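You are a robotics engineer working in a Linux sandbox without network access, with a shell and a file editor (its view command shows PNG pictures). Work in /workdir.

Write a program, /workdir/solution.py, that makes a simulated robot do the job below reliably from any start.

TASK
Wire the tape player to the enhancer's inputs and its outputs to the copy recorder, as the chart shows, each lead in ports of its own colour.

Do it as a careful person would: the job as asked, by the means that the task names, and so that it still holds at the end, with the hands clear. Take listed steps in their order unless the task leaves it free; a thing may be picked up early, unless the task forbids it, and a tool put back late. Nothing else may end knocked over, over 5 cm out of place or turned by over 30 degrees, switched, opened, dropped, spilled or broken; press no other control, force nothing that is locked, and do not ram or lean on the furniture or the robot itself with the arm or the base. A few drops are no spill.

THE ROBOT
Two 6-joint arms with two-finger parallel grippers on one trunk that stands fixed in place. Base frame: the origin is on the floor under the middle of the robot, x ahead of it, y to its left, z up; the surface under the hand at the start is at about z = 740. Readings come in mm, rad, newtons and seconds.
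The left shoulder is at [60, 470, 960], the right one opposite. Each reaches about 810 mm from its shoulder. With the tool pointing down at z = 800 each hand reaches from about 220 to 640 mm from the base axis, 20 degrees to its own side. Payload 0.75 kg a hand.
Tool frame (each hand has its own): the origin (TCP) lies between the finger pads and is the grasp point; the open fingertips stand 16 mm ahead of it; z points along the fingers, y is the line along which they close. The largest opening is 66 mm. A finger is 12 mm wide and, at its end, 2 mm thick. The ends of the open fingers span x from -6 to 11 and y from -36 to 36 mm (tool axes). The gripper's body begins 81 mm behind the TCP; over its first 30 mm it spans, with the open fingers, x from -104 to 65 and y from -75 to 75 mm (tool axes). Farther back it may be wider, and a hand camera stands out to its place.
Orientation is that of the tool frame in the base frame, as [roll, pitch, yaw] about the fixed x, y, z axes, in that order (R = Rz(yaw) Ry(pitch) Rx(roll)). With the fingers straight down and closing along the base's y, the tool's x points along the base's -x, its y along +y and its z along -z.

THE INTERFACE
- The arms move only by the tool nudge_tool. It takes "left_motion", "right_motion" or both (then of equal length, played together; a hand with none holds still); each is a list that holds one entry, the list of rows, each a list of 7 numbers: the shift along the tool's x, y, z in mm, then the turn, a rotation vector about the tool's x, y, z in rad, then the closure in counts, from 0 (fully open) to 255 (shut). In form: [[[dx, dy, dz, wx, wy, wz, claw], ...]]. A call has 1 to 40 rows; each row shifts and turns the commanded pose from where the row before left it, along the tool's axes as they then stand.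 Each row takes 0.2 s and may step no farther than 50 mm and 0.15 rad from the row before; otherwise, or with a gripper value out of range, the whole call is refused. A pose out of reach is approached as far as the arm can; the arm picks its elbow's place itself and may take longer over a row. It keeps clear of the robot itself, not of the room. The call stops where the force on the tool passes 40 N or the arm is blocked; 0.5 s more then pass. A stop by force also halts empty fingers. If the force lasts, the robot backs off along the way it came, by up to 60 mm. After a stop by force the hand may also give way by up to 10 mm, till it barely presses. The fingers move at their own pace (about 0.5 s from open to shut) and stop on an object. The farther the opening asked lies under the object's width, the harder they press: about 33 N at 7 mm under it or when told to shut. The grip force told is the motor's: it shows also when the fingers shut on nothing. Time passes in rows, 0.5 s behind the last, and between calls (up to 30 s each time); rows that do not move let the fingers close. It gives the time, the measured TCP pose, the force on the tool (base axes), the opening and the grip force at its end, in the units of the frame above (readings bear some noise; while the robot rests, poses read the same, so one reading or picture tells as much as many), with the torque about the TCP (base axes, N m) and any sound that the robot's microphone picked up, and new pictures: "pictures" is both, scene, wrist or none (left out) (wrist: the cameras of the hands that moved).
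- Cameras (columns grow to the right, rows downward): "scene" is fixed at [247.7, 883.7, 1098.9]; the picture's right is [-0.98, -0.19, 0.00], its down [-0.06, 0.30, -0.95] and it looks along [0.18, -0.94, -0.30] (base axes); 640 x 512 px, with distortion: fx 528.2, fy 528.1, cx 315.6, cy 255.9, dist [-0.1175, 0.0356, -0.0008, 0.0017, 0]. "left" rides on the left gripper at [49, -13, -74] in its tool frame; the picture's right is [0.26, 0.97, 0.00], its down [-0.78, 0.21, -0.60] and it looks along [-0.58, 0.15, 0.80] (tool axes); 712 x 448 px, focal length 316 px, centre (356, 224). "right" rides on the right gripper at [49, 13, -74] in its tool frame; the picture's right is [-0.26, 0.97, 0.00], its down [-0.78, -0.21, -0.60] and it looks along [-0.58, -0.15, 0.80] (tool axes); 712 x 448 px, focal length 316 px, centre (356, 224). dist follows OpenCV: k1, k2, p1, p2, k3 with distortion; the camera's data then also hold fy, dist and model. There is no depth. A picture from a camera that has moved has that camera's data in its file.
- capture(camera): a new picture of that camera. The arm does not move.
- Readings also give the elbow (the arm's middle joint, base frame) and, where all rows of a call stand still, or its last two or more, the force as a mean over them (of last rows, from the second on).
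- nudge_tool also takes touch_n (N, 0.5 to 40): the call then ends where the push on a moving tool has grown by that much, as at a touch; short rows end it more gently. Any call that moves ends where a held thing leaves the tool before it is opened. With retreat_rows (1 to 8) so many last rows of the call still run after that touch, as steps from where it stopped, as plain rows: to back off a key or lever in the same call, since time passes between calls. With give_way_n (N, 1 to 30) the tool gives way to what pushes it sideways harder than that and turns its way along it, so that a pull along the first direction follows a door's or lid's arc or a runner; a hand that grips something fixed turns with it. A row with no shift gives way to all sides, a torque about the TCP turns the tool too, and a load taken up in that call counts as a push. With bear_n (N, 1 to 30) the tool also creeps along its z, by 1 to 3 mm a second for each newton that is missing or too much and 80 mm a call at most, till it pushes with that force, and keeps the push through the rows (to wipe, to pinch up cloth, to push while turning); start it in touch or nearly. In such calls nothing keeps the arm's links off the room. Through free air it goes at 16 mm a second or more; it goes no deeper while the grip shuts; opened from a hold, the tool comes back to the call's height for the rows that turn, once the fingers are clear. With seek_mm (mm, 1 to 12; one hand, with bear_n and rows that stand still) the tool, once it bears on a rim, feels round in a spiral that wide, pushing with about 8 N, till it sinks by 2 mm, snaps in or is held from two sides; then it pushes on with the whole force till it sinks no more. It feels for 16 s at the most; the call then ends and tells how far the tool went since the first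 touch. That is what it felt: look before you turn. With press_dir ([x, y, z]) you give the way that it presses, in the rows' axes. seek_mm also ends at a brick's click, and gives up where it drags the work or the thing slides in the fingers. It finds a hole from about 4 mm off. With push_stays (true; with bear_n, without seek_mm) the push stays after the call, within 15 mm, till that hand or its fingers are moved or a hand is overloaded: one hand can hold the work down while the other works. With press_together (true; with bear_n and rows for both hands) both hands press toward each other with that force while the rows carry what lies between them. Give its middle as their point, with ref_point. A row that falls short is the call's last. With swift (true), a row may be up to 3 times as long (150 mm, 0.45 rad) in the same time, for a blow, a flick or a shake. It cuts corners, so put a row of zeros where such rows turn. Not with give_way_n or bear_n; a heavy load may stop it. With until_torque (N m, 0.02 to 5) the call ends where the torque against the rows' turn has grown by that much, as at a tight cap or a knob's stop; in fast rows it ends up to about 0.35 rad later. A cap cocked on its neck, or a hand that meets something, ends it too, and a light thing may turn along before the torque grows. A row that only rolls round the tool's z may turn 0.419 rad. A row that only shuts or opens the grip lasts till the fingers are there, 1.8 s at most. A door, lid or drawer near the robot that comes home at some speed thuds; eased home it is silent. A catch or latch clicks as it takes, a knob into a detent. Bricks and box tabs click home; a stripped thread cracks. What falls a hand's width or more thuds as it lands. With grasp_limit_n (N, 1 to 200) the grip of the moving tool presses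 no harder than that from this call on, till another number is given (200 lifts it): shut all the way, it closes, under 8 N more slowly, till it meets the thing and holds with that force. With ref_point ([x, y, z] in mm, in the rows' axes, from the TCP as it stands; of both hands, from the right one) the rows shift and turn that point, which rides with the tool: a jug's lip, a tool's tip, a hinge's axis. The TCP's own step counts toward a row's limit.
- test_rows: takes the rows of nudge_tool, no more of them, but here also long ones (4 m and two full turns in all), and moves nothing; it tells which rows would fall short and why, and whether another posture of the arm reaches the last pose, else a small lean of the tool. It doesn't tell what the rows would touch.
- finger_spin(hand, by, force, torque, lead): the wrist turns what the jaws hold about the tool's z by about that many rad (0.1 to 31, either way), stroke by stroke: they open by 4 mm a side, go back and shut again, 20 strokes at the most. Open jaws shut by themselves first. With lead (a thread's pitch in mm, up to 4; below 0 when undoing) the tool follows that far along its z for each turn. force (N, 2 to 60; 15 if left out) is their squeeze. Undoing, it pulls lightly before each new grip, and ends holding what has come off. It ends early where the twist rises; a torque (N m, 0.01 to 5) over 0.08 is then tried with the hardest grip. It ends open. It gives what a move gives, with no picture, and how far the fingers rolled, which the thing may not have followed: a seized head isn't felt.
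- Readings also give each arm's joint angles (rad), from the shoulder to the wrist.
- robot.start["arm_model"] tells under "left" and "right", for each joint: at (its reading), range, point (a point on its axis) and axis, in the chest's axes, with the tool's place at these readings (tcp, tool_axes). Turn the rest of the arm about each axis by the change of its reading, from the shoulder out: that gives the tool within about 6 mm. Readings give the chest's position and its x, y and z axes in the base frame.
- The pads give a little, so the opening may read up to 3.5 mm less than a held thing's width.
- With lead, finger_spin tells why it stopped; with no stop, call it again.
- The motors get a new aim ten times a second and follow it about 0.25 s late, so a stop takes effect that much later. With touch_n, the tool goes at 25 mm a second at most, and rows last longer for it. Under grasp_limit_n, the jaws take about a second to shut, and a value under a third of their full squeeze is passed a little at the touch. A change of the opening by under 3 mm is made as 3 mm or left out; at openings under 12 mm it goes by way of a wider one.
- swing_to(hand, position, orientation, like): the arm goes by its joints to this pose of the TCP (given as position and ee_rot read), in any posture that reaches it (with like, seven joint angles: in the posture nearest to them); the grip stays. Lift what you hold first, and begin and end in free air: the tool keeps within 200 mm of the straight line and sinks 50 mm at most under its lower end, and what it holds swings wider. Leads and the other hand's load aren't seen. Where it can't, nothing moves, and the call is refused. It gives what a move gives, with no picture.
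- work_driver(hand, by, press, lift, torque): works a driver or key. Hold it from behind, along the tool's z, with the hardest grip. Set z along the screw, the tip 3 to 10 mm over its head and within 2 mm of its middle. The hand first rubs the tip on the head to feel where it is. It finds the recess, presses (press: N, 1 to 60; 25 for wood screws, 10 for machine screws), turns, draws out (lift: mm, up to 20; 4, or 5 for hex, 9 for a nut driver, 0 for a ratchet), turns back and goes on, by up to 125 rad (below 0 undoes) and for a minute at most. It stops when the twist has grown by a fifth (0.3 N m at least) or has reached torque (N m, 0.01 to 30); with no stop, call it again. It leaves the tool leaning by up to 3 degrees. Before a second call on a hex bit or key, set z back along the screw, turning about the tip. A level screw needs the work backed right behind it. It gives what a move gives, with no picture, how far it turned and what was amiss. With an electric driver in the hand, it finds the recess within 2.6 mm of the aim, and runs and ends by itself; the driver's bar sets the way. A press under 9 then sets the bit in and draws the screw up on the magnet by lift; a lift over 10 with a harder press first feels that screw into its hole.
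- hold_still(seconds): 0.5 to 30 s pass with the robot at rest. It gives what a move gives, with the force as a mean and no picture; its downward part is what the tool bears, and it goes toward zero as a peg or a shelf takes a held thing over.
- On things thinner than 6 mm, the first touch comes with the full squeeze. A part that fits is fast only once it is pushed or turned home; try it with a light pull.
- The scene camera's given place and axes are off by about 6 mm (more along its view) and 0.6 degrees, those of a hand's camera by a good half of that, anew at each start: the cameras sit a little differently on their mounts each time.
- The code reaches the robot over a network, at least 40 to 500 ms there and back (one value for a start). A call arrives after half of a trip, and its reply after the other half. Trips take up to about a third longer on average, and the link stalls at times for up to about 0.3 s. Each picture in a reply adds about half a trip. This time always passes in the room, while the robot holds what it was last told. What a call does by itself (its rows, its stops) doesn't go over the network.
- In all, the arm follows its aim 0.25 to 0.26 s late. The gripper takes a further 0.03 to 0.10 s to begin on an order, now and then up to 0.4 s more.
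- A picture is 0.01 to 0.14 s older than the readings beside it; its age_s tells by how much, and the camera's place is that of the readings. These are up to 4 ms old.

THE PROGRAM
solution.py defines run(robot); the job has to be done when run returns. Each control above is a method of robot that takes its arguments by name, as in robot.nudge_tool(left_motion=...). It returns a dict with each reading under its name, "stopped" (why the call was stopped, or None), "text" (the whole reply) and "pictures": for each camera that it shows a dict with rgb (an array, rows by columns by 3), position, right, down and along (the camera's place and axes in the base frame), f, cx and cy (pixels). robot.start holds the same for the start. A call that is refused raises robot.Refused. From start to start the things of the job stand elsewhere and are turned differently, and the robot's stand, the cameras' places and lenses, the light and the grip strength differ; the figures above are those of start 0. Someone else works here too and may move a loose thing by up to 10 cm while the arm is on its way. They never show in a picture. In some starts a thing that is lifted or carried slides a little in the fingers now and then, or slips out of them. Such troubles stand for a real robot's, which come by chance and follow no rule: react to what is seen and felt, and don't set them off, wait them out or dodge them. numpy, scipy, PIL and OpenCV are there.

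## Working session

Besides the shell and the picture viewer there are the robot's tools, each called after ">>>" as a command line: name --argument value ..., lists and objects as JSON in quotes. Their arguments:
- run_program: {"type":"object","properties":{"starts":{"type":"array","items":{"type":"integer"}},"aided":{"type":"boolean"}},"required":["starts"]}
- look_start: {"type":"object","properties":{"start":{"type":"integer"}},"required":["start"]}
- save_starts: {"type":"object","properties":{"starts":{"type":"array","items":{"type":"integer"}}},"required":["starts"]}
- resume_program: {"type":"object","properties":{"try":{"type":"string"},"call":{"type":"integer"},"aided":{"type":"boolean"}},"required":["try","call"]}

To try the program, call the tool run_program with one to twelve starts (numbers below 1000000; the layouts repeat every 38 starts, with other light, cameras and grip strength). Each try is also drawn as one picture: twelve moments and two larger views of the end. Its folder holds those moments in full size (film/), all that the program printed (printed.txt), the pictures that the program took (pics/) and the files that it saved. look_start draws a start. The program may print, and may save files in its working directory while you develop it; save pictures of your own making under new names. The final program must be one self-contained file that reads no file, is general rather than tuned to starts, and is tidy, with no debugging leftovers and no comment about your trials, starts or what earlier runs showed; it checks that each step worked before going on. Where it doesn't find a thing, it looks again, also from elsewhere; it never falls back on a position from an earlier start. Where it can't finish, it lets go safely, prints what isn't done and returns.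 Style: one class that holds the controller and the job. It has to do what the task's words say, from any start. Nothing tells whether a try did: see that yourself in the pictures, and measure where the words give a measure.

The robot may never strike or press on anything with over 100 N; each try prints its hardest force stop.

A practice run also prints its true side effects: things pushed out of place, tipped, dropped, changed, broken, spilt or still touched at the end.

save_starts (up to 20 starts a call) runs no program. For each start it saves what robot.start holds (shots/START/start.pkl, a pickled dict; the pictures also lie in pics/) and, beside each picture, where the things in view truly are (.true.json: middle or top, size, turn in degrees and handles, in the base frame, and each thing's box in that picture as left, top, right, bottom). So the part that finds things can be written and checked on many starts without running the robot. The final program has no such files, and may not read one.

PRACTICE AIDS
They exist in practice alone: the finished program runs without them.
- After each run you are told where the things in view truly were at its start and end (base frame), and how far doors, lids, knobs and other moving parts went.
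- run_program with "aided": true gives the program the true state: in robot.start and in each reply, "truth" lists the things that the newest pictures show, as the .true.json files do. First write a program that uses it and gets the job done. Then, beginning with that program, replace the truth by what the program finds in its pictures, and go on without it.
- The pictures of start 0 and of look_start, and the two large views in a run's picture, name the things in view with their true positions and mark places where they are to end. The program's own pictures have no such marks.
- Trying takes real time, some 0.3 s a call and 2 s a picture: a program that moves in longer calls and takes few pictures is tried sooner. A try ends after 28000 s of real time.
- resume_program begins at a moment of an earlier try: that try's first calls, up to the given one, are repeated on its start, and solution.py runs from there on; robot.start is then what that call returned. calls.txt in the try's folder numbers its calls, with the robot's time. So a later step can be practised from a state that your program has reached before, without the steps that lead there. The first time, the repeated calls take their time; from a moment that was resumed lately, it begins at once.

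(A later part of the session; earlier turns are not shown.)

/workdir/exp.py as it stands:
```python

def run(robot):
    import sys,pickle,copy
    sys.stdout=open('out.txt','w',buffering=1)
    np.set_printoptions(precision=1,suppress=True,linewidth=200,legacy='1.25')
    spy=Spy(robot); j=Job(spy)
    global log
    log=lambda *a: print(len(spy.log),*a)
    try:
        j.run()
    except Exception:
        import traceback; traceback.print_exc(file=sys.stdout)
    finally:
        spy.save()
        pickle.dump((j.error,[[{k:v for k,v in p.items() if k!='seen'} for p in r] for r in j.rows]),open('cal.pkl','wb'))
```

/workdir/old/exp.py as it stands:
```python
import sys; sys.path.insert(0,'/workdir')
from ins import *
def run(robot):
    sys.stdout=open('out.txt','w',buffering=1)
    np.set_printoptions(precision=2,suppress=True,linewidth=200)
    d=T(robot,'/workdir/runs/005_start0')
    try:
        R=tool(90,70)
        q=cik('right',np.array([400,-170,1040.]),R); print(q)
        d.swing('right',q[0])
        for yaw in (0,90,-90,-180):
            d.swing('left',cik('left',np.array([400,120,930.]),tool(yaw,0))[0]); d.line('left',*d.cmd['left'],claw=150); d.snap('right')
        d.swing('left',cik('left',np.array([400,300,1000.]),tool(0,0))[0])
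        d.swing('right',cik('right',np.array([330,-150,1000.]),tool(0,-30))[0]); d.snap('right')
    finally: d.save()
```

```bash
cd /workdir; ls; wc -l job.py harness.py exp.py; sed -n 1,420p job.py
```

```text
__pycache__
c1.py
calib.py
cov.py
cov2.py
dev.py
drag.py
e1.py
e_pinch.py
e_shake.py
ed26.py
exp.py
f0.txt
f4.txt
fake.py
fit.py
harness.py
hole.py
idk.py
ih.py
ih2.py
ins.py
job.py
kin.py
mom.py
mont.py
o.sh
old
p.sh
pics
ports.py
ps.py
ps2.py
ps3.py
ps4.py
pt.py
q.sh
rect.py
rep.py
runs
shots
show.py
sm.sh
solution.py
springs.pkl
start0
t.py
t10.py
t11.py
t2.py
t3.py
t4.py
t5.py
t6.py
t7.py
t8.py
t9.py
v
vis.py
vw.py
 1311 job.py
   33 harness.py
   15 exp.py
 1359 total
"""Wires the tape player to the enhancer's inputs and the enhancer's outputs to the copy recorder."""
from functools import lru_cache
from itertools import islice, product

import cv2
import numpy as np
from scipy.spatial.transform import Rotation

HANDS = {'left': 1, 'right': -1}
COLOURS = ('red', 'yellow', 'white')
GLARE = np.array([0, 0.2, 0.4])
ROWS = ('the player', "the enhancer's inputs", "the enhancer's outputs", 'the recorder')
UP = np.array([0., 0., 1.])

UPPER_ARM, FOREARM, HAND_LENGTH, UPPER_ARM_BEND = 305.9, 300.0, 199.7, 0.1958
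SHOULDER = np.array([60., 470., 960.])
JOINTS = [0, 1, 3, 4, 5, 6]
FLANGE = np.array([[0., 0., 1.], [0., 1., 0.], [-1., 0., 0.]])
PARKED = np.array([0.0, -0.2, 1.7, 0.0, 1.6, 0.0])

TABLE = 740.0
PORT_HEIGHT = 790.0
DISC = 24.5
TIP = 26.0
OVERVIEWS = (((150, 380, -12, 30), (280, 300, -15, 28), (40, 320, -25, 22)),
             ((380, 330, 0, 25), (200, 280, 15, 28), (-20, 340, -45, 20), (100, 300, -10, 10)))
SWEEP = ((110, -30, 330, -45, 10), (250, -30, 330, -110, 0), (250, 330, 370, -90, -30), (110, 400, 370, -90, -30))
PITCH = 45.0
STIFFNESS = 1000 * np.array([70, 250, 240, 50, 70, 10.4])
OPEN, AJAR, SHUT = 0, 145, 255
BACKLASH = np.radians([0.9, 2.6, 1.9, 1.2, 1.0, 1.2])
LYING = 746.5
CABLE = 400
CHART_CORNER, CHART_SIZE = np.array([120, -700]), (600, 1400)
ERROR_SPREAD = np.r_[np.radians([2.0] * 6), [2.5] * 3, np.radians([0.4] * 3)]


def unit(v):
    return v / np.maximum(np.linalg.norm(v, axis=-1, keepdims=True), 1e-9)


def turn(axis, angle):
    """Rotation matrices about a coordinate axis."""
    angle = np.asarray(angle, float)
    m = np.zeros(angle.shape + (3, 3))
    j, k = (axis + 1) % 3, (axis + 2) % 3
    m[..., axis, axis] = 1
    m[..., j, j] = m[..., k, k] = np.cos(angle)
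    m[..., k, j] = np.sin(angle)
    m[..., j, k] = -np.sin(angle)
    return m


def spin(vector):
    return Rotation.from_rotvec(vector).as_matrix()


def basis(z):
    """Axes whose third is z."""
    x = unit(np.cross([0., 1., 0.], z))
    return np.array([x, np.cross(z, x), z]).T


def box(origin, axes, low, high):
    """A box as its middle, its axes and its half sizes."""
    return origin + axes @ np.add(low, high) / 2, axes, np.subtract(high, low) / 2


def row_frame(row):
    """The middle of a row of ports, and axes that point into its device, to the left and up."""
    across = unit((row[0]['place'] - row[-1]['place']) * [1, 1, 0])
    return (row[0]['place'] + row[-1]['place']) / 2, np.array([np.cross(across, UP), across, UP]).T


def attitude(heading, lean, roll=0.0):
    """Tool axes with the fingers down, leaning toward a heading and rolled about it (degrees)."""
    heading, lean, roll = np.radians([heading, lean, roll])
    return turn(2, heading) @ turn(0, roll) @ turn(1, -lean) @ np.diag([-1., 1., -1.])


def forward(hand, q):
    """Place and axes of the tool at the joint angles q."""
    side, q = HANDS[hand], np.asarray(q)
    pitch = q[..., 1] + q[..., 2] - np.pi / 2
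    out = UPPER_ARM * np.sin(q[..., 1] + UPPER_ARM_BEND) + FOREARM * np.cos(pitch)
    up = UPPER_ARM * np.cos(q[..., 1] + UPPER_ARM_BEND) - FOREARM * np.sin(pitch)
    axes = (turn(2, -side * q[..., 0]) @ turn(1, pitch) @ turn(0, -side * q[..., 3])
            @ turn(1, q[..., 4]) @ turn(0, -side * q[..., 5]) @ FLANGE)
    wrist = np.stack([out * np.cos(q[..., 0]), -side * out * np.sin(q[..., 0]), up], -1)
    return SHOULDER * [1, side, 1] + wrist + HAND_LENGTH * axes[..., 2], axes


def inverse(hand, place, axes):
    """Joint angles for a pose of the tool, elbow up and wrist bent down; None if out of reach."""
    side = HANDS[hand]
    wrist = place - HAND_LENGTH * axes[:, 2] - SHOULDER * [1, side, 1]
    span = np.linalg.norm(wrist)
    if not 150 < span < UPPER_ARM + FOREARM - 4:
        return None
    azimuth = np.arctan2(wrist[1], wrist[0])
    rise = np.arcsin(wrist[2] / span)
    shoulder = np.pi / 2 - rise - UPPER_ARM_BEND - np.arccos(
        (UPPER_ARM ** 2 + span ** 2 - FOREARM ** 2) / (2 * UPPER_ARM * span))
    pitch = np.arccos((FOREARM ** 2 + span ** 2 - UPPER_ARM ** 2) / (2 * FOREARM * span)) - rise
    m = (turn(2, azimuth) @ turn(1, pitch)).T @ axes @ FLANGE.T
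    return np.array([-side * azimuth, shoulder, pitch + np.pi / 2 - shoulder,
                     -side * np.arctan2(m[1, 0], -m[2, 0]), np.arccos(np.clip(m[0, 0], -1, 1)),
                     -side * np.arctan2(m[0, 1], m[0, 2])])


def finger_corners(side, opening):
    """Corners of one finger in the tool frame, at its end, its shoulder and its root."""
    return np.array([[(x, side * (opening / 2 + y), z) for x, y in ((low, 0), (high, 0), (high, thick), (low, thick))]
                     for low, high, thick, z in ((-3, 10, 2, 16), (-25, 30, 27, -45), (-20, 22, 27, -72))], float)


@lru_cache
def hand_shape(side, opening):
    """Points along the edges of the fingers, their rail, the cameras and the wrist, in the tool frame."""
    def block(xs, ys, zs):
        return [[(xs[i], ys[j], z) for i, j in ((0, 0), (1, 0), (1, 1), (0, 1))] for z in zs]

    parts = [finger_corners(1, opening), finger_corners(-1, opening), block((-20, 20), (-76, 76), (-75, -97)),
             block((40, 66), (-13 * side - 12, -13 * side + 12), (-70, -96)),
             block((-115, -40), (-24, 24), (-95, -135)), block((-35, 30), (-30, 30), (-97, -225))]
    points = []
    for rings in map(np.array, parts):
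        for starts, ends in ((rings, np.roll(rings, 1, 1)), (rings[:-1], rings[1:])):
            for a, b in zip(starts.reshape(-1, 3), ends.reshape(-1, 3)):
                points.append(np.linspace(a, b, 2 + int(np.linalg.norm(b - a) / 14))[:-1])
    return np.vstack(points)


def best_of(plans):
    return max(plans, key=lambda plan: plan['rating'], default=None)


def sample(image, pixels):
    """The image's values at fractional pixels."""
    grid = np.asarray(pixels, np.float32).reshape(-1, pixels.shape[-2], 2)
    values = cv2.remap(image, grid, None, cv2.INTER_LINEAR, borderMode=cv2.BORDER_REPLICATE)
    return values.reshape(pixels.shape[:-1] + image.shape[2:])


def find_discs(rgb, focal, centre):
    """The ports' coloured discs in a picture, as (colour, middle over the focal length, distance)."""
    image = rgb.astype(np.float32)
    red = cv2.GaussianBlur(image[..., 0], (0, 0), 0.6)
    angles = np.linspace(0, 2 * np.pi, 40, endpoint=False)
    circle = np.c_[np.cos(angles), np.sin(angles)]
    discs = []
    for level in (45, 60, 80, 105, 135, 170, 210):
        contours, tree = cv2.findContours((red > level).astype(np.uint8), cv2.RETR_CCOMP, cv2.CHAIN_APPROX_NONE)
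        for contour, node in zip(contours, tree[0] if contours else []):
            if node[3] >= 0 or not 24 < len(contour) < 420:
                continue
            middle, size, tilt = cv2.fitEllipse(contour)
            middle, size = np.array(middle), np.array(size)
            if not (size.min() > max(6, 0.33 * size.max()) and 11 < size.max() < 130):
                continue
            shape = turn(2, np.radians(tilt))[:2, :2] * (size / 2 + 0.5)
            radii = np.linalg.norm((contour[:, 0] - middle) @ np.linalg.inv(shape).T, axis=1)
            if radii.std() * np.sqrt(size.prod()) / 2 > 0.45 + 0.006 * size.max():
                continue
            if any(np.linalg.norm(other[1] * focal + centre - middle) < size.min() / 2 for other in discs):
                continue
            rim = circle @ shape.T
            hole, inner, outer, around = (sample(image, middle + np.multiply.outer(k, rim)).reshape(-1, 3)
                                          for k in ([0, 0.08, 0.16], [0.44], [0.84], [1.3]))
            r, g, b = np.median(np.vstack([inner, outer]), 0)
            if (r < 1.5 * np.percentile(around[:, 0], 75) or np.percentile(inner[:, 0], 25) < 0.55 * r
                    or hole[:, 0].min() > 0.85 * r):
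                continue
            steps = np.linspace(0.8, 1.25, 19)
            fall = np.clip(-np.diff(sample(red, middle + steps[:, None] * rim[:, None])), 0, None) ** 2 + 1e-6
            edge = fall @ (steps[1:] + steps[:-1]) / 2 / fall.sum(1)
            outline = middle + edge[:, None] * rim - centre
            middle = np.array(cv2.fitEllipse(outline.astype(np.float32))[0]) / focal
            rays = unit(np.c_[outline, np.full(len(outline), focal)]) @ basis(unit(np.r_[middle, 1]))
            width = max(cv2.fitEllipse((1000 * rays[:, :2] / rays[:, 2:]).astype(np.float32))[1]) / 1000
            colour = 'red' if g < 0.45 * r else 'yellow' if b < 0.45 * g else 'white'
            discs.append((colour, middle, DISC / width))
    return discs


def ramp(x, low, high):
    return np.clip((x - low) / (high - low), 0, 1)


def direction(heading):
    return np.stack([np.cos(heading), np.sin(heading)], -1)


def on_chart(chart, places):
    """The chart's values at places on the table."""
    return sample(chart, (places[..., :2] - CHART_CORNER)[..., ::-1])


def patch(along, across):
    return np.array([(a, b) for a in along for b in across], float)


def around(chart, thing, part):
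    """The chart's values on a patch that is laid out along and across a plug or a piece of cable."""
    return on_chart(chart, thing['place'][:2] + part @ turn(2, -thing['heading'])[:2, :2])


def crowding(chart, thing):
    """How much of the room that the fingers need about a plug or a piece of cable is taken by other leads."""
    number, own = COLOURS.index(thing['colour']), 5 if thing['behind'] else 10
    part = patch(range(-8, 9), range(-15, 16))
    tints = ramp(around(chart, thing, part)[:, :3], 0.4, 0.8)
    tints[np.abs(part[:, 1]) < own, number] = 0
    return tints.max(1).mean()


def find_plugs(chart, least=1.02):
    """Plugs lying on the table: a coloured body with a dark boot and a cable at its back."""
    parts = (patch(range(-11, 12, 2), (-4, -2, 0, 2, 4)), patch(range(-12, 13, 3), (-11, -9, 9, 11)),
             patch((16, 18, 20), (-5, -4, 4, 5)), patch((-16, -18, -20), (-6, -5, 5, 6)),
             patch((-17, -19, -21), (-1, 1)), patch((-27, -30, -33), (-3, -1.5, 0, 1.5, 3)))

    def match(number, poses):
        ahead, aside = direction(poses[:, 2:]), direction(poses[:, 2:] + np.pi / 2)
        body, flanks, front, back, boot, cable = (
            on_chart(chart, poses[:, None, :2] + part[:, :1] * ahead + part[:, 1:] * aside) for part in parts)
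        filled = np.minimum(1, body[..., number] + 0.7 * (body[..., :3].sum(2) - body[..., number])).mean(1)
        shape = filled - 0.7 * flanks[..., number].mean(1) - 0.25 * (front + back)[..., number].mean(1)
        tail = 0.6 * (boot[..., 3] - boot[..., number]).mean(1) + 0.4 * cable[..., number].reshape(-1, 3, 5).max(2).mean(1)
        return shape + 0.3 * tail, shape

    plugs = []
    for number, colour in enumerate(COLOURS):
        bulk = cv2.GaussianBlur(chart[..., number], (0, 0), 4)
        for peak in np.argwhere((bulk > 0.5) & (bulk == cv2.dilate(bulk, np.ones((9, 9), np.uint8)))):
            pose = np.r_[peak + CHART_CORNER, 0]
            for shifts, turns in ((np.arange(-8, 9, 2), np.arange(0, 360, 15)), (np.arange(-2, 2.1, 0.5), np.arange(-12, 13, 2))):
                poses = pose + np.stack(np.meshgrid(shifts, shifts, np.radians(turns)), -1).reshape(-1, 3)
                score, shape = match(number, poses)
                best = score.argmax()
                pose = poses[best]
            if shape[best] > least - 0.25 and score[best] > least:
                near = np.exp((score - score[best]) / 0.01)
                pose = near @ poses / near.sum()
                plugs.append(dict(colour=colour, place=np.r_[pose[:2], LYING], heading=pose[2], behind=0, score=score[best]))
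    plugs.sort(key=lambda plug: -plug['score'])
    return [plug for i, plug in enumerate(plugs)
            if all(np.linalg.norm(plug['place'] - better['place']) > 11 for better in plugs[:i])]


def trace(chart, plug):
    """The course of a plug's cable, as far as it can be seen, in steps of five millimetres."""
    number = COLOURS.index(plug['colour'])
    own = cv2.GaussianBlur(chart[..., number], (0, 0), 1.0)
    hidden = np.maximum(chart[..., :3].sum(2) - chart[..., number], 1 - chart[..., 4])
    gain = np.maximum(1.5 * ramp(own, 0.05, 0.7) - 0.8, 0.6 * np.minimum(hidden, 1) - 0.8).astype(np.float32)
    bends = np.radians([-27, -16, -7, 0, 7, 16, 27])
    headings, scores = np.array([plug['heading'] + np.pi]), np.zeros(1)
    paths = (plug['place'][:2] + 23 * direction(headings))[:, None]
    best = 0, paths[0]
    for _ in range(CABLE // 5):
        headings = (headings[:, None] + bends).ravel()
        paths = np.repeat(paths, len(bends), 0)
        ends = paths[:, -1] + 5 * direction(headings)
        scores = (scores[:, None] - 2 * bends ** 2).ravel() + on_chart(gain, ends)
        scores -= 2 * (np.linalg.norm(paths[:, :-2] - ends[:, None], axis=2) < 5).any(1)
        order = np.argsort(-scores)
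        cells = np.c_[ends // 2, headings % (2 * np.pi) // 0.2][order]
        keep = order[np.sort(np.unique(cells, axis=0, return_index=True)[1])[:120]]
        headings, scores, paths = headings[keep], scores[keep], np.concatenate([paths[keep], ends[keep, None]], 1)
        if scores[0] > best[0]:
            best = scores[0], paths[0]
        elif scores[0] < best[0] - 5:
            break
    return best[1]


def find_pieces(chart, colour):
    """Straight pieces of cable of one colour, each taken both ways."""
    tint = cv2.GaussianBlur(chart[..., COLOURS.index(colour)], (0, 0), 1.0)
    cells = np.argwhere(tint > 0.5)
    cells = cells[np.argsort(-tint[tuple(cells.T)])]
    headings, pieces = np.radians(np.arange(0, 180, 10)), []
    for place in cells[np.unique(cells // 15, axis=0, return_index=True)[1]] + CHART_CORNER:
        filled = on_chart(tint, place + direction(headings)[:, None] * np.arange(-14, 15, 2)[:, None]).mean(1)
        if filled.max() > 0.55:
            pieces += [dict(colour=colour, place=np.r_[place, TABLE + 2], heading=headings[filled.argmax()] + flip, behind=CABLE)
                       for flip in (0, np.pi)]
    return pieces


def tail(plug, length):
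    """Points every millimetre along a plug and so much of its cable."""
    course = np.vstack([plug['place'][:2] + np.outer(np.arange(12, -19, -5), direction(plug['heading'])), plug['cable'][:length // 5]])
    return np.linspace(course[:-1], course[1:], 5, endpoint=False, axis=1).reshape(-1, 2)


def lies_on(chart, upper, lower):
    """Whether one plug, or the cable behind it, lies on another lead near its plug, or so close to that as to hinder the fingers."""
    if upper['colour'] == lower['colour']:
        return False
    under = tail(lower, 230)
    gaps = np.linalg.norm(under[:, None] - tail(upper, 160), axis=2)
    if gaps.min() > 2:
        return gaps[:23].min() < 12 or gaps[:, :23].min() < 8
    tints = on_chart(chart, under[gaps.min(1) < gaps.min() + 1.5])[:, :3].mean(0) - GLARE
    return tints[COLOURS.index(upper['colour'])] > tints[COLOURS.index(lower['colour'])]


def plug_outline(middles, axes):
    """Pieces of a plug's outline as a camera sees them: their middles, their normals away from the colour, their lengths."""
    toward = np.sum(middles * axes, 1, keepdims=True) * axes - middles
    graze = np.arccos(np.minimum(6.5 / np.linalg.norm(toward, axis=1, keepdims=True), 1))
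    toward = unit(toward)
    aside = np.cross(axes, toward)
    places, steps = [], []
    for count, along, radius, angle in (
            (8, (-13, 12), (6.5, 6.5), (graze, graze)), (8, (12, -13), (6.5, 6.5), (-graze, -graze)),
            (10, (13, 13), (6.4, 6.4), (graze, -graze)), (5, (-13.6, -13.6), (6.4, 6.4), (2.5, graze)),
            (5, (-13.6, -13.6), (6.4, 6.4), (-graze, -2.5)), (10, (-14, -14), (3.95, 3.95), (-1.7, 1.7)),
            (2, (-14, -18), (3.95, 3.55), (1.7, 1.7)), (2, (-18, -14), (3.55, 3.95), (-1.7, -1.7)),
            (5, (-24.6, -24.6), (1.9, 1.9), (1.5, -1.5))):
        part = np.linspace(0, 1, count + 1)
        along, radius, angle = ((first + part * (last - first))[..., None] for first, last in (along, radius, angle))
        points = (middles[:, None] + along * axes[:, None]
                  + radius * (np.cos(angle) * toward[:, None] + np.sin(angle) * aside[:, None]))
        points = points[..., :2] / points[..., 2:]
        places.append((points[:, 1:] + points[:, :-1]) / 2)
        steps.append(np.diff(points, axis=1))
    steps = np.hstack(steps)
    return np.hstack(places), unit(steps[..., ::-1] * [-1, 1]), np.linalg.norm(steps, axis=2)


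def fit_plug(view, colour, middle, axis, moves, tilts):
    """Fits a plug's outline to a picture, shifting and tilting a guess by multiples of the given vectors."""
    r, g, b = np.moveaxis(view['rgb'].astype(np.float32), 2, 0)
    tint = np.maximum({'red': r - 1.45 * g, 'yellow': g - 1.5 * b, 'white': b}[colour], 0)
    layers = np.dstack([r, g, b, tint])
    random = np.random.default_rng(0)
    mean, spread = np.zeros(len(moves) + len(tilts)), np.eye(len(moves) + len(tilts))
    for width in (3, 2.5, 2, 2, 1.5, 1.5, 1, 1, 1, 1):
        image = cv2.GaussianBlur(layers, (0, 0), 0.6 * width)
        x = random.multivariate_normal(mean, spread, 4000 if width > 2 else 800)
        outline, normals, lengths = plug_outline(middle + x[:, :len(moves)] @ moves, unit(axis + x[:, len(moves):] @ tilts))
        pixels = outline * view['focal'] + view['centre']
        step = sample(image, pixels - width * normals) - sample(image, pixels + width * normals)
        edges = sum(rise / (np.abs(rise) + 20) for rise in (step[..., 3], np.linalg.norm(step[..., :3], axis=2) / 1.5))
        contrast = (edges * lengths).sum(1) / (lengths.sum(1) + 0.3)
        best = np.argsort(0.004 * (x ** 2).sum(1) - contrast)[:60]
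        mean, spread = x[best].mean(0), 1.8 * np.cov(x[best].T)
    return middle + mean[:len(moves)] @ moves, unit(axis + mean[len(moves):] @ tilts), contrast[best].mean()


class Job:
    def __init__(self, robot):
        self.robot = robot
        self.state = robot.start
        self.aim = {hand: None for hand in HANDS}
        self.claw = {hand: 0 for hand in HANDS}
        self.error = {hand: np.zeros(12) for hand in HANDS}
        self.limits, self.given_mount, self.views = {}, {}, []
        self.rows, self.ports, self.laid, self.missed = [], [], [], []
        self.unchecked, self.working, self.source, self.snapped = set(), None, None, False
        for hand in HANDS:
            self.limits[hand] = np.array(robot.start['arm_model'][hand]['range'])[JOINTS]
            picture = robot.start['pictures'][hand]
            axes = Rotation.from_euler('xyz', robot.start[hand + '_ee_rot']).as_matrix()
            self.given_mount[hand] = (axes.T @ (np.array(picture['position']) - robot.start[hand + '_position']),
                                      axes.T @ np.array([picture['right'], picture['down'], picture['along']]).T)
            self.keep(hand, picture)

    def order(self, control, **arguments):
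        """Gives the robot an order and listens for a plug snapping into its port or coming out of it."""
        reply = getattr(self.robot, control)(**arguments)
        if extra(reply) not in ([], ['taken'], ['heard: snap']):
            log('    !', extra(reply))
        self.snapped |= 'snap' in str(reply.get('heard'))
        if 'pop' in str(reply.get('heard')):
            self.unchecked.update(HANDS)
        return reply

    def reading(self, hand):
        return np.array(self.state[hand + '_joint angles'])[JOINTS]

    def joints(self, hand):
        return self.reading(hand) + self.error[hand][:6]

    def mount(self, hand, error=None):
        error = self.error[hand] if error is None else error
        place, axes = self.given_mount[hand]
        return place + error[6:9], spin(error[9:]) @ axes

    def keep(self, hand, picture):
        centre = np.array([picture['cx'], picture['cy']])
        view = dict(hand=hand, reading=self.reading(hand), opening=self.state[hand + '_grip_width'],
                    rgb=picture['rgb'], focal=picture['f'], centre=centre,
                    discs=find_discs(picture['rgb'], picture['f'], centre))
        self.views.append(view)
        return view

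    def look(self, hand):
        return self.keep(hand, self.order('capture', camera=hand)['pictures'][hand])

    def camera(self, view):
        hand = view['hand']
        place, axes = forward(hand, view['reading'] + self.error[hand][:6])
        offset, turned = self.mount(hand)
        return place + axes @ offset, axes @ turned

    def solve(self, hand, place, axes):
        """Joint angles for a pose, if it is within the joints' ranges and the wrist is well bent."""
        q = inverse(hand, place, axes)
        if q is None or q[4] < 0.3:
            return None
        low, high = self.limits[hand].T
        reading = q - self.error[hand][:6]
        return q if np.all((reading > low + 0.08) & (reading < high - 0.08)) else None

    def devices(self):
        """The ports of the player, the enhancer and the recorder."""
```

```bash
cd /workdir; sed -n 420,860p job.py
```

```text
        """The ports of the player, the enhancer and the recorder."""
        return [self.rows[0], self.rows[1] + self.rows[2], self.rows[3]] if self.rows else []

    def obstacles(self):
        """Boxes about the stand, the devices, the chart and the seated plugs."""
        boxes = [box(np.zeros(3), np.eye(3), (-180, -900, 640), (180, 900, 834))]
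        for row in self.devices():
            if len(row) == 3:
                spans = ((0, -119, -90), (255, 119, 44)), ((150, -119, -90), (255, 119, 56))
            else:
                spans = ((-36, -151, -90), (90, 151, 0)), ((42, -125, -90), (80, 125, 18)), ((130, -220, -90), (260, 220, 220))
            boxes += [box(*row_frame(row), *span) for span in spans]
        return boxes + [box(port['place'], basis(-port['axis']), (-7, -7, 0), (7, 7, 45)) for port in self.ports if port['filled']]

    def loops(self):
        """Boxes about the room in which the cables of the seated plugs hang."""
        boxes = []
        for row in self.rows:
            for port in row:
                if port['filled']:
                    outward = HANDS[port['hand']]
                    span = ((-35, 30 * outward - 50, 0), (25, 30 * outward + 50, 95)) if port['axis'][2] else ((-90, -30, -50), (0, 30, 5))
                    boxes.append(box(port['place'], row_frame(row)[1], *span))
        return boxes

    def clearance(self, hand, q, opening, boxes, held=None):
        """How far the hand, and a plug in it, stays from the boxes and the table at each posture."""
        place, axes = forward(hand, np.atleast_2d(q))
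        shape = hand_shape(HANDS[hand], round(opening))
        if held is not None:
            shape = np.vstack([shape, held['middle'] + np.outer([-20, 0, 13, TIP], held['axis'])])
        points = place[:, None] + shape @ axes.transpose(0, 2, 1)
        room = (points[..., 2] - TABLE + 30 * (shape[:, 2] > -10)).min(1)
        for middle, box_axes, half in boxes:
            beyond = np.abs((points - middle) @ box_axes) - half
            room = np.minimum(room, (np.linalg.norm(np.maximum(beyond, 0), axis=2) + np.minimum(beyond.max(2), 0)).min(1))
        return room

    def droop(self, hand, q):
        """How far each joint rests off its aim under gravity, and the half width of its friction band."""
        place, axes = forward(hand, q)
        reach = np.linalg.norm((place - 110 * axes[:, 2] - SHOULDER * [1, HANDS[hand], 1])[:2]) / 500
        return (np.radians([0, 1.4 * reach - 0.25, 0.55, 0, 0, 0]),
                np.radians([0.3, 0.07 + 0.75 * reach, 0.57, 0.23, 0.23, 0.39]))

    def aim_for(self, hand, q, direction=0):
        sag, friction = self.droop(hand, q)
        return q - self.error[hand][:6] - sag + friction * direction

    def swing(self, hand, aim):
        """Sends the arm by its joints to an aim, from which later rows count."""
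        place, axes = forward(hand, aim)
        try:
            self.state = self.order('swing_to', hand=hand, position=place.tolist(), like=np.insert(aim, 2, 0).tolist(),
                                    orientation=Rotation.from_matrix(axes).as_euler('xyz').tolist())
            self.aim[hand] = aim
        except self.robot.Refused:
            log('    ! refused swing')
            self.aim[hand] = self.reading(hand)

    def nudge(self, hand, rows):
        """Runs rows and tells whether they ran to their end."""
        self.state = self.order('nudge_tool', **{hand + '_motion': [rows]})
        if 'commanded pose is now the measured one' in self.state['text']:
            self.aim[hand] = self.reading(hand)
            return False
        if self.state['stopped']:
            self.swing(hand, self.aim_for(hand, self.joints(hand)))
            return False
        return True

    def play(self, hand, aims):
        """Runs the arm through joint aims, one a row."""
        aims = np.vstack([self.aim[hand], aims])
        while True:
            places, axes = forward(hand, aims)
            back = axes[:-1].transpose(0, 2, 1)
            rows = np.c_[np.einsum('nij,nj->ni', back, np.diff(places, axis=0)),
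                         Rotation.from_matrix(back @ axes[1:]).as_rotvec()]
            long = np.flatnonzero((np.linalg.norm(rows[:, :3], axis=1) > 48) | (np.linalg.norm(rows[:, 3:], axis=1) > 0.148))
            if not long.size:
                break
            aims = np.insert(aims, long + 1, (aims[long] + aims[long + 1]) / 2, axis=0)
        rows = [row + [self.claw[hand]] for row in rows.tolist()]
        for first in range(0, len(rows), 40):
            if not self.nudge(hand, rows[first:first + 40]):
                return False
        self.aim[hand] = aims[-1]
        return True

    def glide(self, hand, postures, pace=40):
        """Moves through postures in straight joint paths, starting and ending gently."""
        postures = [self.joints(hand)] + list(postures)
        aims = [self.aim[hand]] + [self.aim_for(hand, q, np.tanh((q - before) / 0.01))
                                   for before, q in zip(postures, postures[1:])]
        dense = np.vstack([np.linspace(a, b, 30) for a, b in zip(aims, aims[1:])])
        places, axes = forward(hand, dense)
        cost = np.maximum(np.linalg.norm(np.diff(places, axis=0), axis=1) / pace,
                          Rotation.from_matrix(axes[:-1].transpose(0, 2, 1) @ axes[1:]).magnitude() / 0.14)
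        cost = np.r_[0, np.cumsum(np.maximum(cost, np.abs(np.diff(dense, axis=0)).max(1) / 0.16) + 1e-9)]
        count = int(np.ceil(cost[-1] + 2))
        speed = np.minimum(1, np.minimum(np.arange(1, count + 1), np.arange(count, 0, -1)) / 3)
        marks = np.cumsum(speed) / speed.sum() * cost[-1]
        return self.play(hand, np.array([np.interp(marks, cost, joint) for joint in dense.T]).T)

    def travel(self, hand, goal, held=None, pace=40):
        """Goes to a posture on the lowest way that is clear of the obstacles and, if it can be, of the cables."""
        def spare(boxes, dense, most):
            room, places = self.clearance(hand, dense, opening, boxes, held), forward(hand, dense)[0]
            wanted = np.min([room[end] + 0.2 * np.linalg.norm(places - places[end], axis=1) for end in (0, -1)], 0)
            return min(0, 1 + (room - np.minimum(wanted, most)).min())

        if goal is None:
            return False
        if self.working not in (None, hand):
            self.park()
        self.working = hand
        start, opening = self.joints(hand), self.state[hand + '_grip_width']
        best = None
        for rise, back, marks in product((0, 25, 50, 80, 120, 170), (0, 40), ((0.5,), (0.15, 0.5, 0.85), (0.0, 0.5, 1.0))):
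            stops = [start + mark * (goal - start) for mark in marks]
            way = [start] + [self.shift_to(hand, q, forward(hand, q)[0] + [-back, 0, rise]) for q in stops] + [goal]
            dense = np.vstack([np.linspace(a, b, 8) for a, b in zip(way, way[1:])])
            rating = spare(self.obstacles(), dense, 20) + 0.15 * spare(self.loops(), dense, 0) - rise / 60
            if best is None or rating > best[0]:
                best = rating, way
            if best[0] >= -rise / 60:
                break
        return self.glide(hand, best[1][1:], pace)

    def shift_to(self, hand, q, place):
        """The posture near q, with the same wrist angles, that brings the tool as near to a place as it reaches."""
        q = q.copy()
        for _ in range(5):
            places = forward(hand, q + np.vstack([np.zeros(6), 1e-4 * np.eye(6)[:3]]))[0]
            slope = (places[1:] - places[0]).T / 1e-4
            q[:3] += np.linalg.solve(slope.T @ slope + 1500 * np.eye(3), slope.T @ (place - places[0]))
            q[2] = max(q[2], 0.4)
        return q

    def look_at(self, hand, target, distance, heading, lean, above=0.42):
        """Takes a picture of a target from a given side, if the hand can get there."""
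        axes = attitude(heading, lean)
        offset, turned = self.mount(hand)
        q = self.solve(hand, target - axes @ (offset + distance * turned @ unit(np.array([0, -above, 1]))), axes)
        if q is None or self.clearance(hand, q, 66, self.obstacles()) < 25 or self.clearance(hand, q, 66, self.loops()) < 0:
            return None
        self.claw[hand] = OPEN
        self.travel(hand, q)
        return self.look(hand)

    def look_down(self, hand, target, heading, distance=190):
        """Takes a picture of a place on the table from as straight above as the hand can."""
        for swerve in (0, -30, 30, -60, 60, -90, 90, -135, 135, 180):
            for farther, lean in ((0, 0), (0, 15), (50, 0), (50, -15), (50, 25), (100, 0)):
                view = self.look_at(hand, target, distance + farther, heading + swerve, lean, 0.36)
                if view:
                    return view
        return self.look(hand)

    def park(self):
        """Takes the hand that has been working out of the way."""
        if self.working:
            self.travel(self.working, PARKED)
            self.working = None

    def survey_ports(self):
        """Finds the ports from afar, then looks at them from many sides to calibrate the arms."""
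        for hand in HANDS:
            self.swing(hand, self.aim_for(hand, PARKED))
        for overviews in OVERVIEWS:
            for hand, side in HANDS.items():
                for across, distance, heading, lean in overviews:
                    ahead = np.median([s['place'][0] for s in self.sightings(self.views)] + [500])
                    self.look_at(hand, np.array([ahead, side * across, PORT_HEIGHT]), distance, side * heading, lean)
            if self.map_ports():
                break
        else:
            return False
        self.refine()
        for hand, (deck, enhancer) in (('right', self.rows[:1:-1]), ('left', self.rows[:2])):
            side = HANDS[hand]
            for distance, heading, lean in ((200, 30, 28), (190, -15, 25), (200, -55, 28)):
                self.look_at(hand, deck[1]['place'], distance, side * heading, lean)
            for distance, heading, lean in ((200, -25, 24), (230, -80, 20), (200, -170, -60), (190, -200, -55)):
                self.look_at(hand, enhancer[1]['place'], distance, side * heading, lean, 0.33)
            self.refine()
            self.sweep(hand)
        self.refine()
        return True

    def on_table(self, hand, before, across):
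        """A place on the table, so far before the enhancer's ports and so far toward a hand's side."""
        x, y, _ = row_frame(self.devices()[1])[0]
        return np.array([x - before, y + HANDS[hand] * across, TABLE])

    def sweep(self, hand):
        """Pictures of this hand's half of the table before the devices."""
        views = [self.look_at(hand, self.on_table(hand, before, across), distance, HANDS[hand] * heading, lean, 0.1)
                 for before, across, distance, heading, lean in SWEEP]
        return [view for view in views if view]

    def sightings(self, views):
        """The discs in some pictures that lie at about the ports' height."""
        found = []
        for view in views:
            origin, axes = self.camera(view)
            for colour, middle, distance in view['discs']:
                ray = axes @ unit(np.r_[middle, 1])
                if abs(origin[2] + distance * ray[2] - PORT_HEIGHT) < 25 + 0.1 * distance:
                    found.append(dict(view=view, colour=colour, middle=middle, distance=distance,
                                      origin=origin, ray=ray, place=origin + distance * ray))
        return found

    def cluster(self, sightings, radius):
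        """Groups sightings of one colour that lie together into ports."""
        places = np.array([s['place'] for s in sightings]).reshape(-1, 3)
        colours = np.array([s['colour'] for s in sightings])
        near = (np.linalg.norm(places[:, None] - places, axis=2) < radius) & (colours[:, None] == colours)
        ports = []
        while near.size and near.sum(1).max() >= 2:
            members = np.flatnonzero(near[near.sum(1).argmax()])
            place = np.median(places[members], 0)
            ports.append(dict(colour=str(colours[members[0]]), place=place, axis=None, filled=False,
                              seen=[sightings[i] for i in members]))
            taken = (np.linalg.norm(places - place, axis=1) < 1.3 * radius) & (colours == colours[members[0]])
            taken[members] = True
            near[taken] = near[:, taken] = False
        return ports

    def adjust(self, ports, slack):
        """Fits the joints' offsets, the cameras' mounts and the ports' places to the sightings."""
        seen = [s for port in ports for s in port['seen']]
        which = np.array([i for i, port in enumerate(ports) for _ in port['seen']])
        readings, hands, focal = (np.array([s['view'][key] for s in seen]) for key in ('reading', 'hand', 'focal'))
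        middles, distances = (np.array([s[key] for s in seen]) for key in ('middle', 'distance'))
        normals = np.array([np.zeros(3) if ports[i]['axis'] is None else ports[i]['axis'] for i in which])
        first = np.array([port['place'] for port in ports])

        def misfit(x):
            places = x[24:].reshape(-1, 3)
            local, normal = np.zeros((2, len(seen), 3))
            for hand, error in zip(HANDS, x[:24].reshape(2, 12) * ERROR_SPREAD):
                own = hands == hand
                place, axes = forward(hand, readings[own] + error[:6])
                offset, turned = self.mount(hand, error)
                local[own] = np.einsum('nij,ni->nj', axes @ turned, places[which[own]] - place - axes @ offset)
                normal[own] = np.einsum('nij,ni->nj', axes @ turned, normals[own])
            oval = local * local[:, 2:] - DISC ** 2 / 4 * (np.sum(normal ** 2, 1)[:, None] * UP - normal * normal[:, 2:])
            pixels = (oval[:, :2] / oval[:, 2:] - middles) * focal[:, None] / 0.8
            size = np.log(np.linalg.norm(local, axis=1) / distances) / 0.05
            return np.r_[np.c_[pixels, size].ravel(), x[:24], (places[:, 2] - PORT_HEIGHT) / 0.5, (places - first).ravel() / 100]

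        x = np.r_[np.ravel([self.error[hand] / ERROR_SPREAD for hand in HANDS]), first.ravel()]
        for scale in slack:
            r = misfit(x)
            slope = np.array([misfit(x + 1e-4 * e) - r for e in np.eye(len(x))]).T / 1e-4
            weight = np.ones(len(r))
            weight[:3 * len(seen)] = np.repeat(1 / (1 + (r[:3 * len(seen)].reshape(-1, 3) ** 2).sum(1) / scale ** 2), 3)
            x -= np.linalg.solve(slope.T @ (slope * weight[:, None]), slope.T @ (weight * r))
        for hand, error in zip(HANDS, x[:24].reshape(2, 12) * ERROR_SPREAD):
            self.error[hand] = error
        for port, place in zip(ports, x[24:].reshape(-1, 3)):
            port['place'] = place
        self.fit = misfit(x)[:3 * len(seen)].reshape(-1, 3)

    def map_ports(self):
        """Finds the four rows of ports, from left to right, in the pictures taken so far."""
        self.error = {hand: np.zeros(12) for hand in HANDS}
        sightings = self.sightings(self.views)
        own = {hand: self.cluster([s for s in sightings if s['view']['hand'] == hand], 42) for hand in HANDS}
        if not all(own.values()):
            return False
        self.adjust(own['left'] + own['right'], (30, 20, 10, 5, 3, 3))
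        swings = np.radians(np.arange(-6, 6.1, 0.25))
        turned = {}
        for hand, side in HANDS.items():
            pivot = SHOULDER * [1, side, 1]
            turned[hand] = pivot + np.array([p['place'] - pivot for p in own[hand]]) @ turn(2, side * swings)
        alike = np.array([[a['colour'] == b['colour'] for b in own['right']] for a in own['left']])
        apart = np.linalg.norm(turned['left'][:, None, :, None] - turned['right'][None, :, None], axis=-1)
        votes = (alike * np.exp(-(apart / 20) ** 2)).sum((2, 3)) - 60 * np.add.outer(swings ** 2, swings ** 2)
        for hand, best in zip(HANDS, np.unravel_index(votes.argmax(), votes.shape)):
            self.error[hand][0] += swings[best]
        for radius in (35, 22):
            ports = self.cluster(self.sightings(self.views), radius)
            self.adjust(ports, (10, 5, 3, 3))
        ports = [port for i, port in enumerate(ports)
                 if all(np.linalg.norm(port['place'] - better['place']) > DISC for better in ports[:i])]
        ports.sort(key=lambda port: -port['place'][1])
        rows = []
        for middle in ports:
            gaps = [np.linalg.norm(port['place'] - middle['place']) for port in ports]
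            row = [port for port, gap in zip(ports, gaps) if gap < 1.15 * PITCH]
            if sorted(port['colour'] for port in row) == sorted(COLOURS) and row[1] is middle:
                rows.append(row)
        if len(rows) != 4:
            return False
        self.rows, self.ports = rows, sum(rows, [])
        self.orient_ports()
        return True

    def orient_ports(self):
        """Gives each port its side, its axis and its turn: the decks' come first, then the enhancer's from the outside in."""
        for number, row in enumerate(self.rows):
            for i, port in enumerate(row):
                port['hand'], port['turn'] = 'left' if number < 2 else 'right', (0, 1 + i, 3 - i, 0)[number]
                port['axis'] = -UP if number in (1, 2) else unit(np.cross(row[0]['place'] - row[2]['place'], UP))

    def anchor(self, port):
        """The place of the other port of the same lead, if that is filled."""
        return next((other['place'] for other in self.ports
                     if other['filled'] and (other['hand'], other['colour']) == (port['hand'], port['colour'])), None)

    def refine(self):
        sightings = self.sightings(self.views)
        for port in self.ports:
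            port['seen'] = [s for s in sightings if s['colour'] == port['colour']
                            and np.linalg.norm(np.cross(port['place'] - s['origin'], s['ray'])) < 15
                            and np.linalg.norm(port['place'] - s['place']) < 10 + 0.1 * s['distance']]
        self.adjust(self.ports, (8, 4, 2.5, 2.5))
        self.orient_ports()

    def chart(self, views, earlier=None):
        """A plan of the table at a pixel a millimetre: how red, yellow, white and dark it is, and whether and how well it was seen."""
        grid = np.dstack([np.indices(CHART_SIZE).transpose(1, 2, 0) + CHART_CORNER, np.full(CHART_SIZE, LYING)])
        chart = np.zeros(CHART_SIZE + (6,), np.float32) if earlier is None else earlier.copy()
        corners = np.array([(x, y, z) for x in (-1, 1) for y in (-1, 1) for z in (-1, 1)])
        for view in views:
            origin, axes = self.camera(view)
            offset, turned = self.mount(view['hand'])
            free = np.ones(view['rgb'].shape[:2], np.float32)
            free[[0, -1]] = free[:, [0, -1]] = 0
            for side in (-1, 1):
                local = (finger_corners(side, view['opening']).reshape(-1, 3) - offset) @ turned
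                outline = cv2.convexHull(np.int32(local[:, :2] / np.maximum(local[:, 2:], 5) * view['focal'] + view['centre']))
                cv2.fillConvexPoly(free, outline, 0)
            local = (grid - origin) @ axes
            pixels = local[..., :2] / np.maximum(local[..., 2:], 1) * view['focal'] + view['centre']
            seen = np.uint8(sample(cv2.erode(free, np.ones((7, 7), np.uint8)), pixels) > 0.99)
            for middle, box_axes, half in self.obstacles():
                points = middle + corners * half @ box_axes.T
                stretch = (origin[2] - LYING) / np.maximum(origin[2] - np.maximum(points[:, 2:], LYING), 10)
                shadow = (origin + stretch * (points - origin))[:, :2] - CHART_CORNER
                cv2.fillConvexPoly(seen, cv2.convexHull(np.int32(shadow[:, ::-1])), 0)
            if seen.sum() < 2000:
                continue
            image = cv2.GaussianBlur(view['rgb'].astype(np.float32), (0, 0), 0.6) + 3
            distance = np.linalg.norm(local, axis=2)
            sharpness = seen * (origin[2] - LYING) / distance ** 2
            logs = np.log(sample(image, pixels))
            r, g, b = np.moveaxis(logs - np.median(logs[sharpness > 0.35 * sharpness.max()], 0), 2, 0)
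            tints = np.dstack([ramp(r - g, 0.25, 0.6) * ramp(r, -0.5, -0.1),
                               ramp(g - b, 0.3, 0.8) * ramp(g - r, -0.3, -0.1) * ramp(g, -0.1, 0.25),
                               ramp(b, 0.45, 0.85) * ramp(g - r, 0.02, 0.14)]).astype(np.float32) * seen[..., None]
            tints = cv2.morphologyEx(tints, cv2.MORPH_TOPHAT, np.ones((23, 23), np.uint8))
            sharpness *= ramp(cv2.distanceTransform(seen, cv2.DIST_L2, 3), 0, 25)
            better = sharpness > chart[..., 5]
            chart[better] = np.dstack([tints, ramp(-r, 0.1, 0.7), seen, sharpness])[better]
        return chart

    def settle(self, hand, goal, before, tolerance, point, axis):
        """Comes to a posture again and again from one side, correcting the aim till a point of the tool is in line."""
        way = np.where(goal > before, 1, -1)
        back = -way * np.maximum(np.abs(goal - before), BACKLASH)
        lead = self.aim_for(hand, goal, way) - goal
        for trial in range(9):
            q = goal if trial else (goal + before) / 2
            if not self.play(hand, q + lead + np.outer([1, 1, 0.55, 0.2, 0], back)):
                return False
            places, axes = forward(hand, [q, self.joints(hand)])
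            miss = np.subtract(*(places + axes @ point))
            log('   settle', miss)
            if trial and np.linalg.norm(np.cross(miss, axis)) < tolerance * (1 + trial / 8) and abs(miss @ axis) < 2.5:
                return True
            lead += (q - self.joints(hand)) * (0.5 if trial else 0.9)
        return True

    def set_claw(self, hand, claw):
        self.claw[hand] = claw
        self.nudge(hand, [[0] * 6 + [claw]] * 2)
        return self.state[hand + '_grip_width']

    def grasp_pose(self, plug, lean, roll):
        """The pose in which the fingertips touch the table on both sides of a plug, and how it then sits in them."""
        axes = attitude(np.degrees(plug['heading']), lean, roll)
        tips = np.vstack([finger_corners(side, 22)[0] for side in (-1, 1)])
        depth = (plug['place'][2] - TABLE + (tips @ axes[2]).min() - 3 * axes[2, 0]) / axes[2, 2]
        held = dict(colour=plug['colour'], middle=np.array([3, 0, depth]), axis=np.r_[direction(plug['heading']), 0] @ axes)
        return plug['place'] - axes @ held['middle'], axes, held

    def seat_pose(self, held, port, swivel, gap):
        """The pose that holds a plug in line with a port, its tip a gap before it."""
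        def frame(axis, side):
            normal = unit(np.cross(axis, side))
            return np.array([axis, np.cross(normal, axis), normal]).T

        side = spin(np.radians(swivel) * port['axis']) @ [0, -1 if port['axis'][2] else 1, 0]
        axes = frame(port['axis'], side) @ frame(held['axis'], [0, 1, 0]).T
        return port['place'] - (gap + TIP) * port['axis'] - axes @ held['middle'], axes

    def ease(self, hand, poses, opening, margin=2):
        """Rates poses by the room about the hand and the bend of the joints; None if one cannot be taken."""
        postures = [self.solve(hand, *pose) for pose in poses]
        if any(q is None for q in postures):
            return None
        postures = np.array(postures)
        room = self.clearance(hand, postures, opening, self.obstacles()).min()
        if room < margin:
            return None
        return min(room, 10) / 4 + 5 * min(postures[:, 4].min(), 0.7) + 4 * min(postures[:, 2].min(), 0.8), postures[0]

    def plan_seating(self, hand, held, port, start):
        """The best swivel of the hand about a port's axis, with its rating."""
        plans = []
        for swivel in range(-70, 71, 10) if port['axis'][2] else range(-30, 31, 10):
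            rated = self.ease(hand, [self.seat_pose(held, port, swivel, gap) for gap in (-13, 30)], 20)
            if rated:
                plans.append((rated[0] - abs(swivel) / 25 - 0.3 * np.abs(rated[1] - start).max(), swivel))
        return max(plans, default=None)

    def grasps(self, hand, thing, leans, rolls):
        """The ways in which a hand can take a plug or a piece of cable from the table."""
        for lean, roll in product(leans, rolls):
            place, axes, held = self.grasp_pose(thing, lean, roll)
            rated = self.ease(hand, [(place + rise * UP, axes) for rise in (-1, 62)], 29, 7 if thing['behind'] else 2)
            if rated:
                yield dict(rating=rated[0] - abs(roll) / 4, hand=hand, thing=thing, lean=lean, roll=roll,
                           posture=rated[1], held=held, direct=False)

    def plan_direct(self, plug, port):
        """The best grasp, by either hand, for taking a plug straight to a port."""
        plans = []
        for hand in HANDS:
            for grasp in self.grasps(hand, plug, (32, 37, 42) if port['axis'][2] else (22, 28, 34, 40), (0, -7, 7)):
                seating = self.plan_seating(hand, grasp['held'], port, grasp['posture'])
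                if seating:
                    cost = abs(grasp['lean'] - 36) / 30 + 1.5 * (hand != port['hand'])
                    plans.append(dict(grasp, rating=grasp['rating'] + seating[0] - cost, direct=True))
        return best_of(plans)
```

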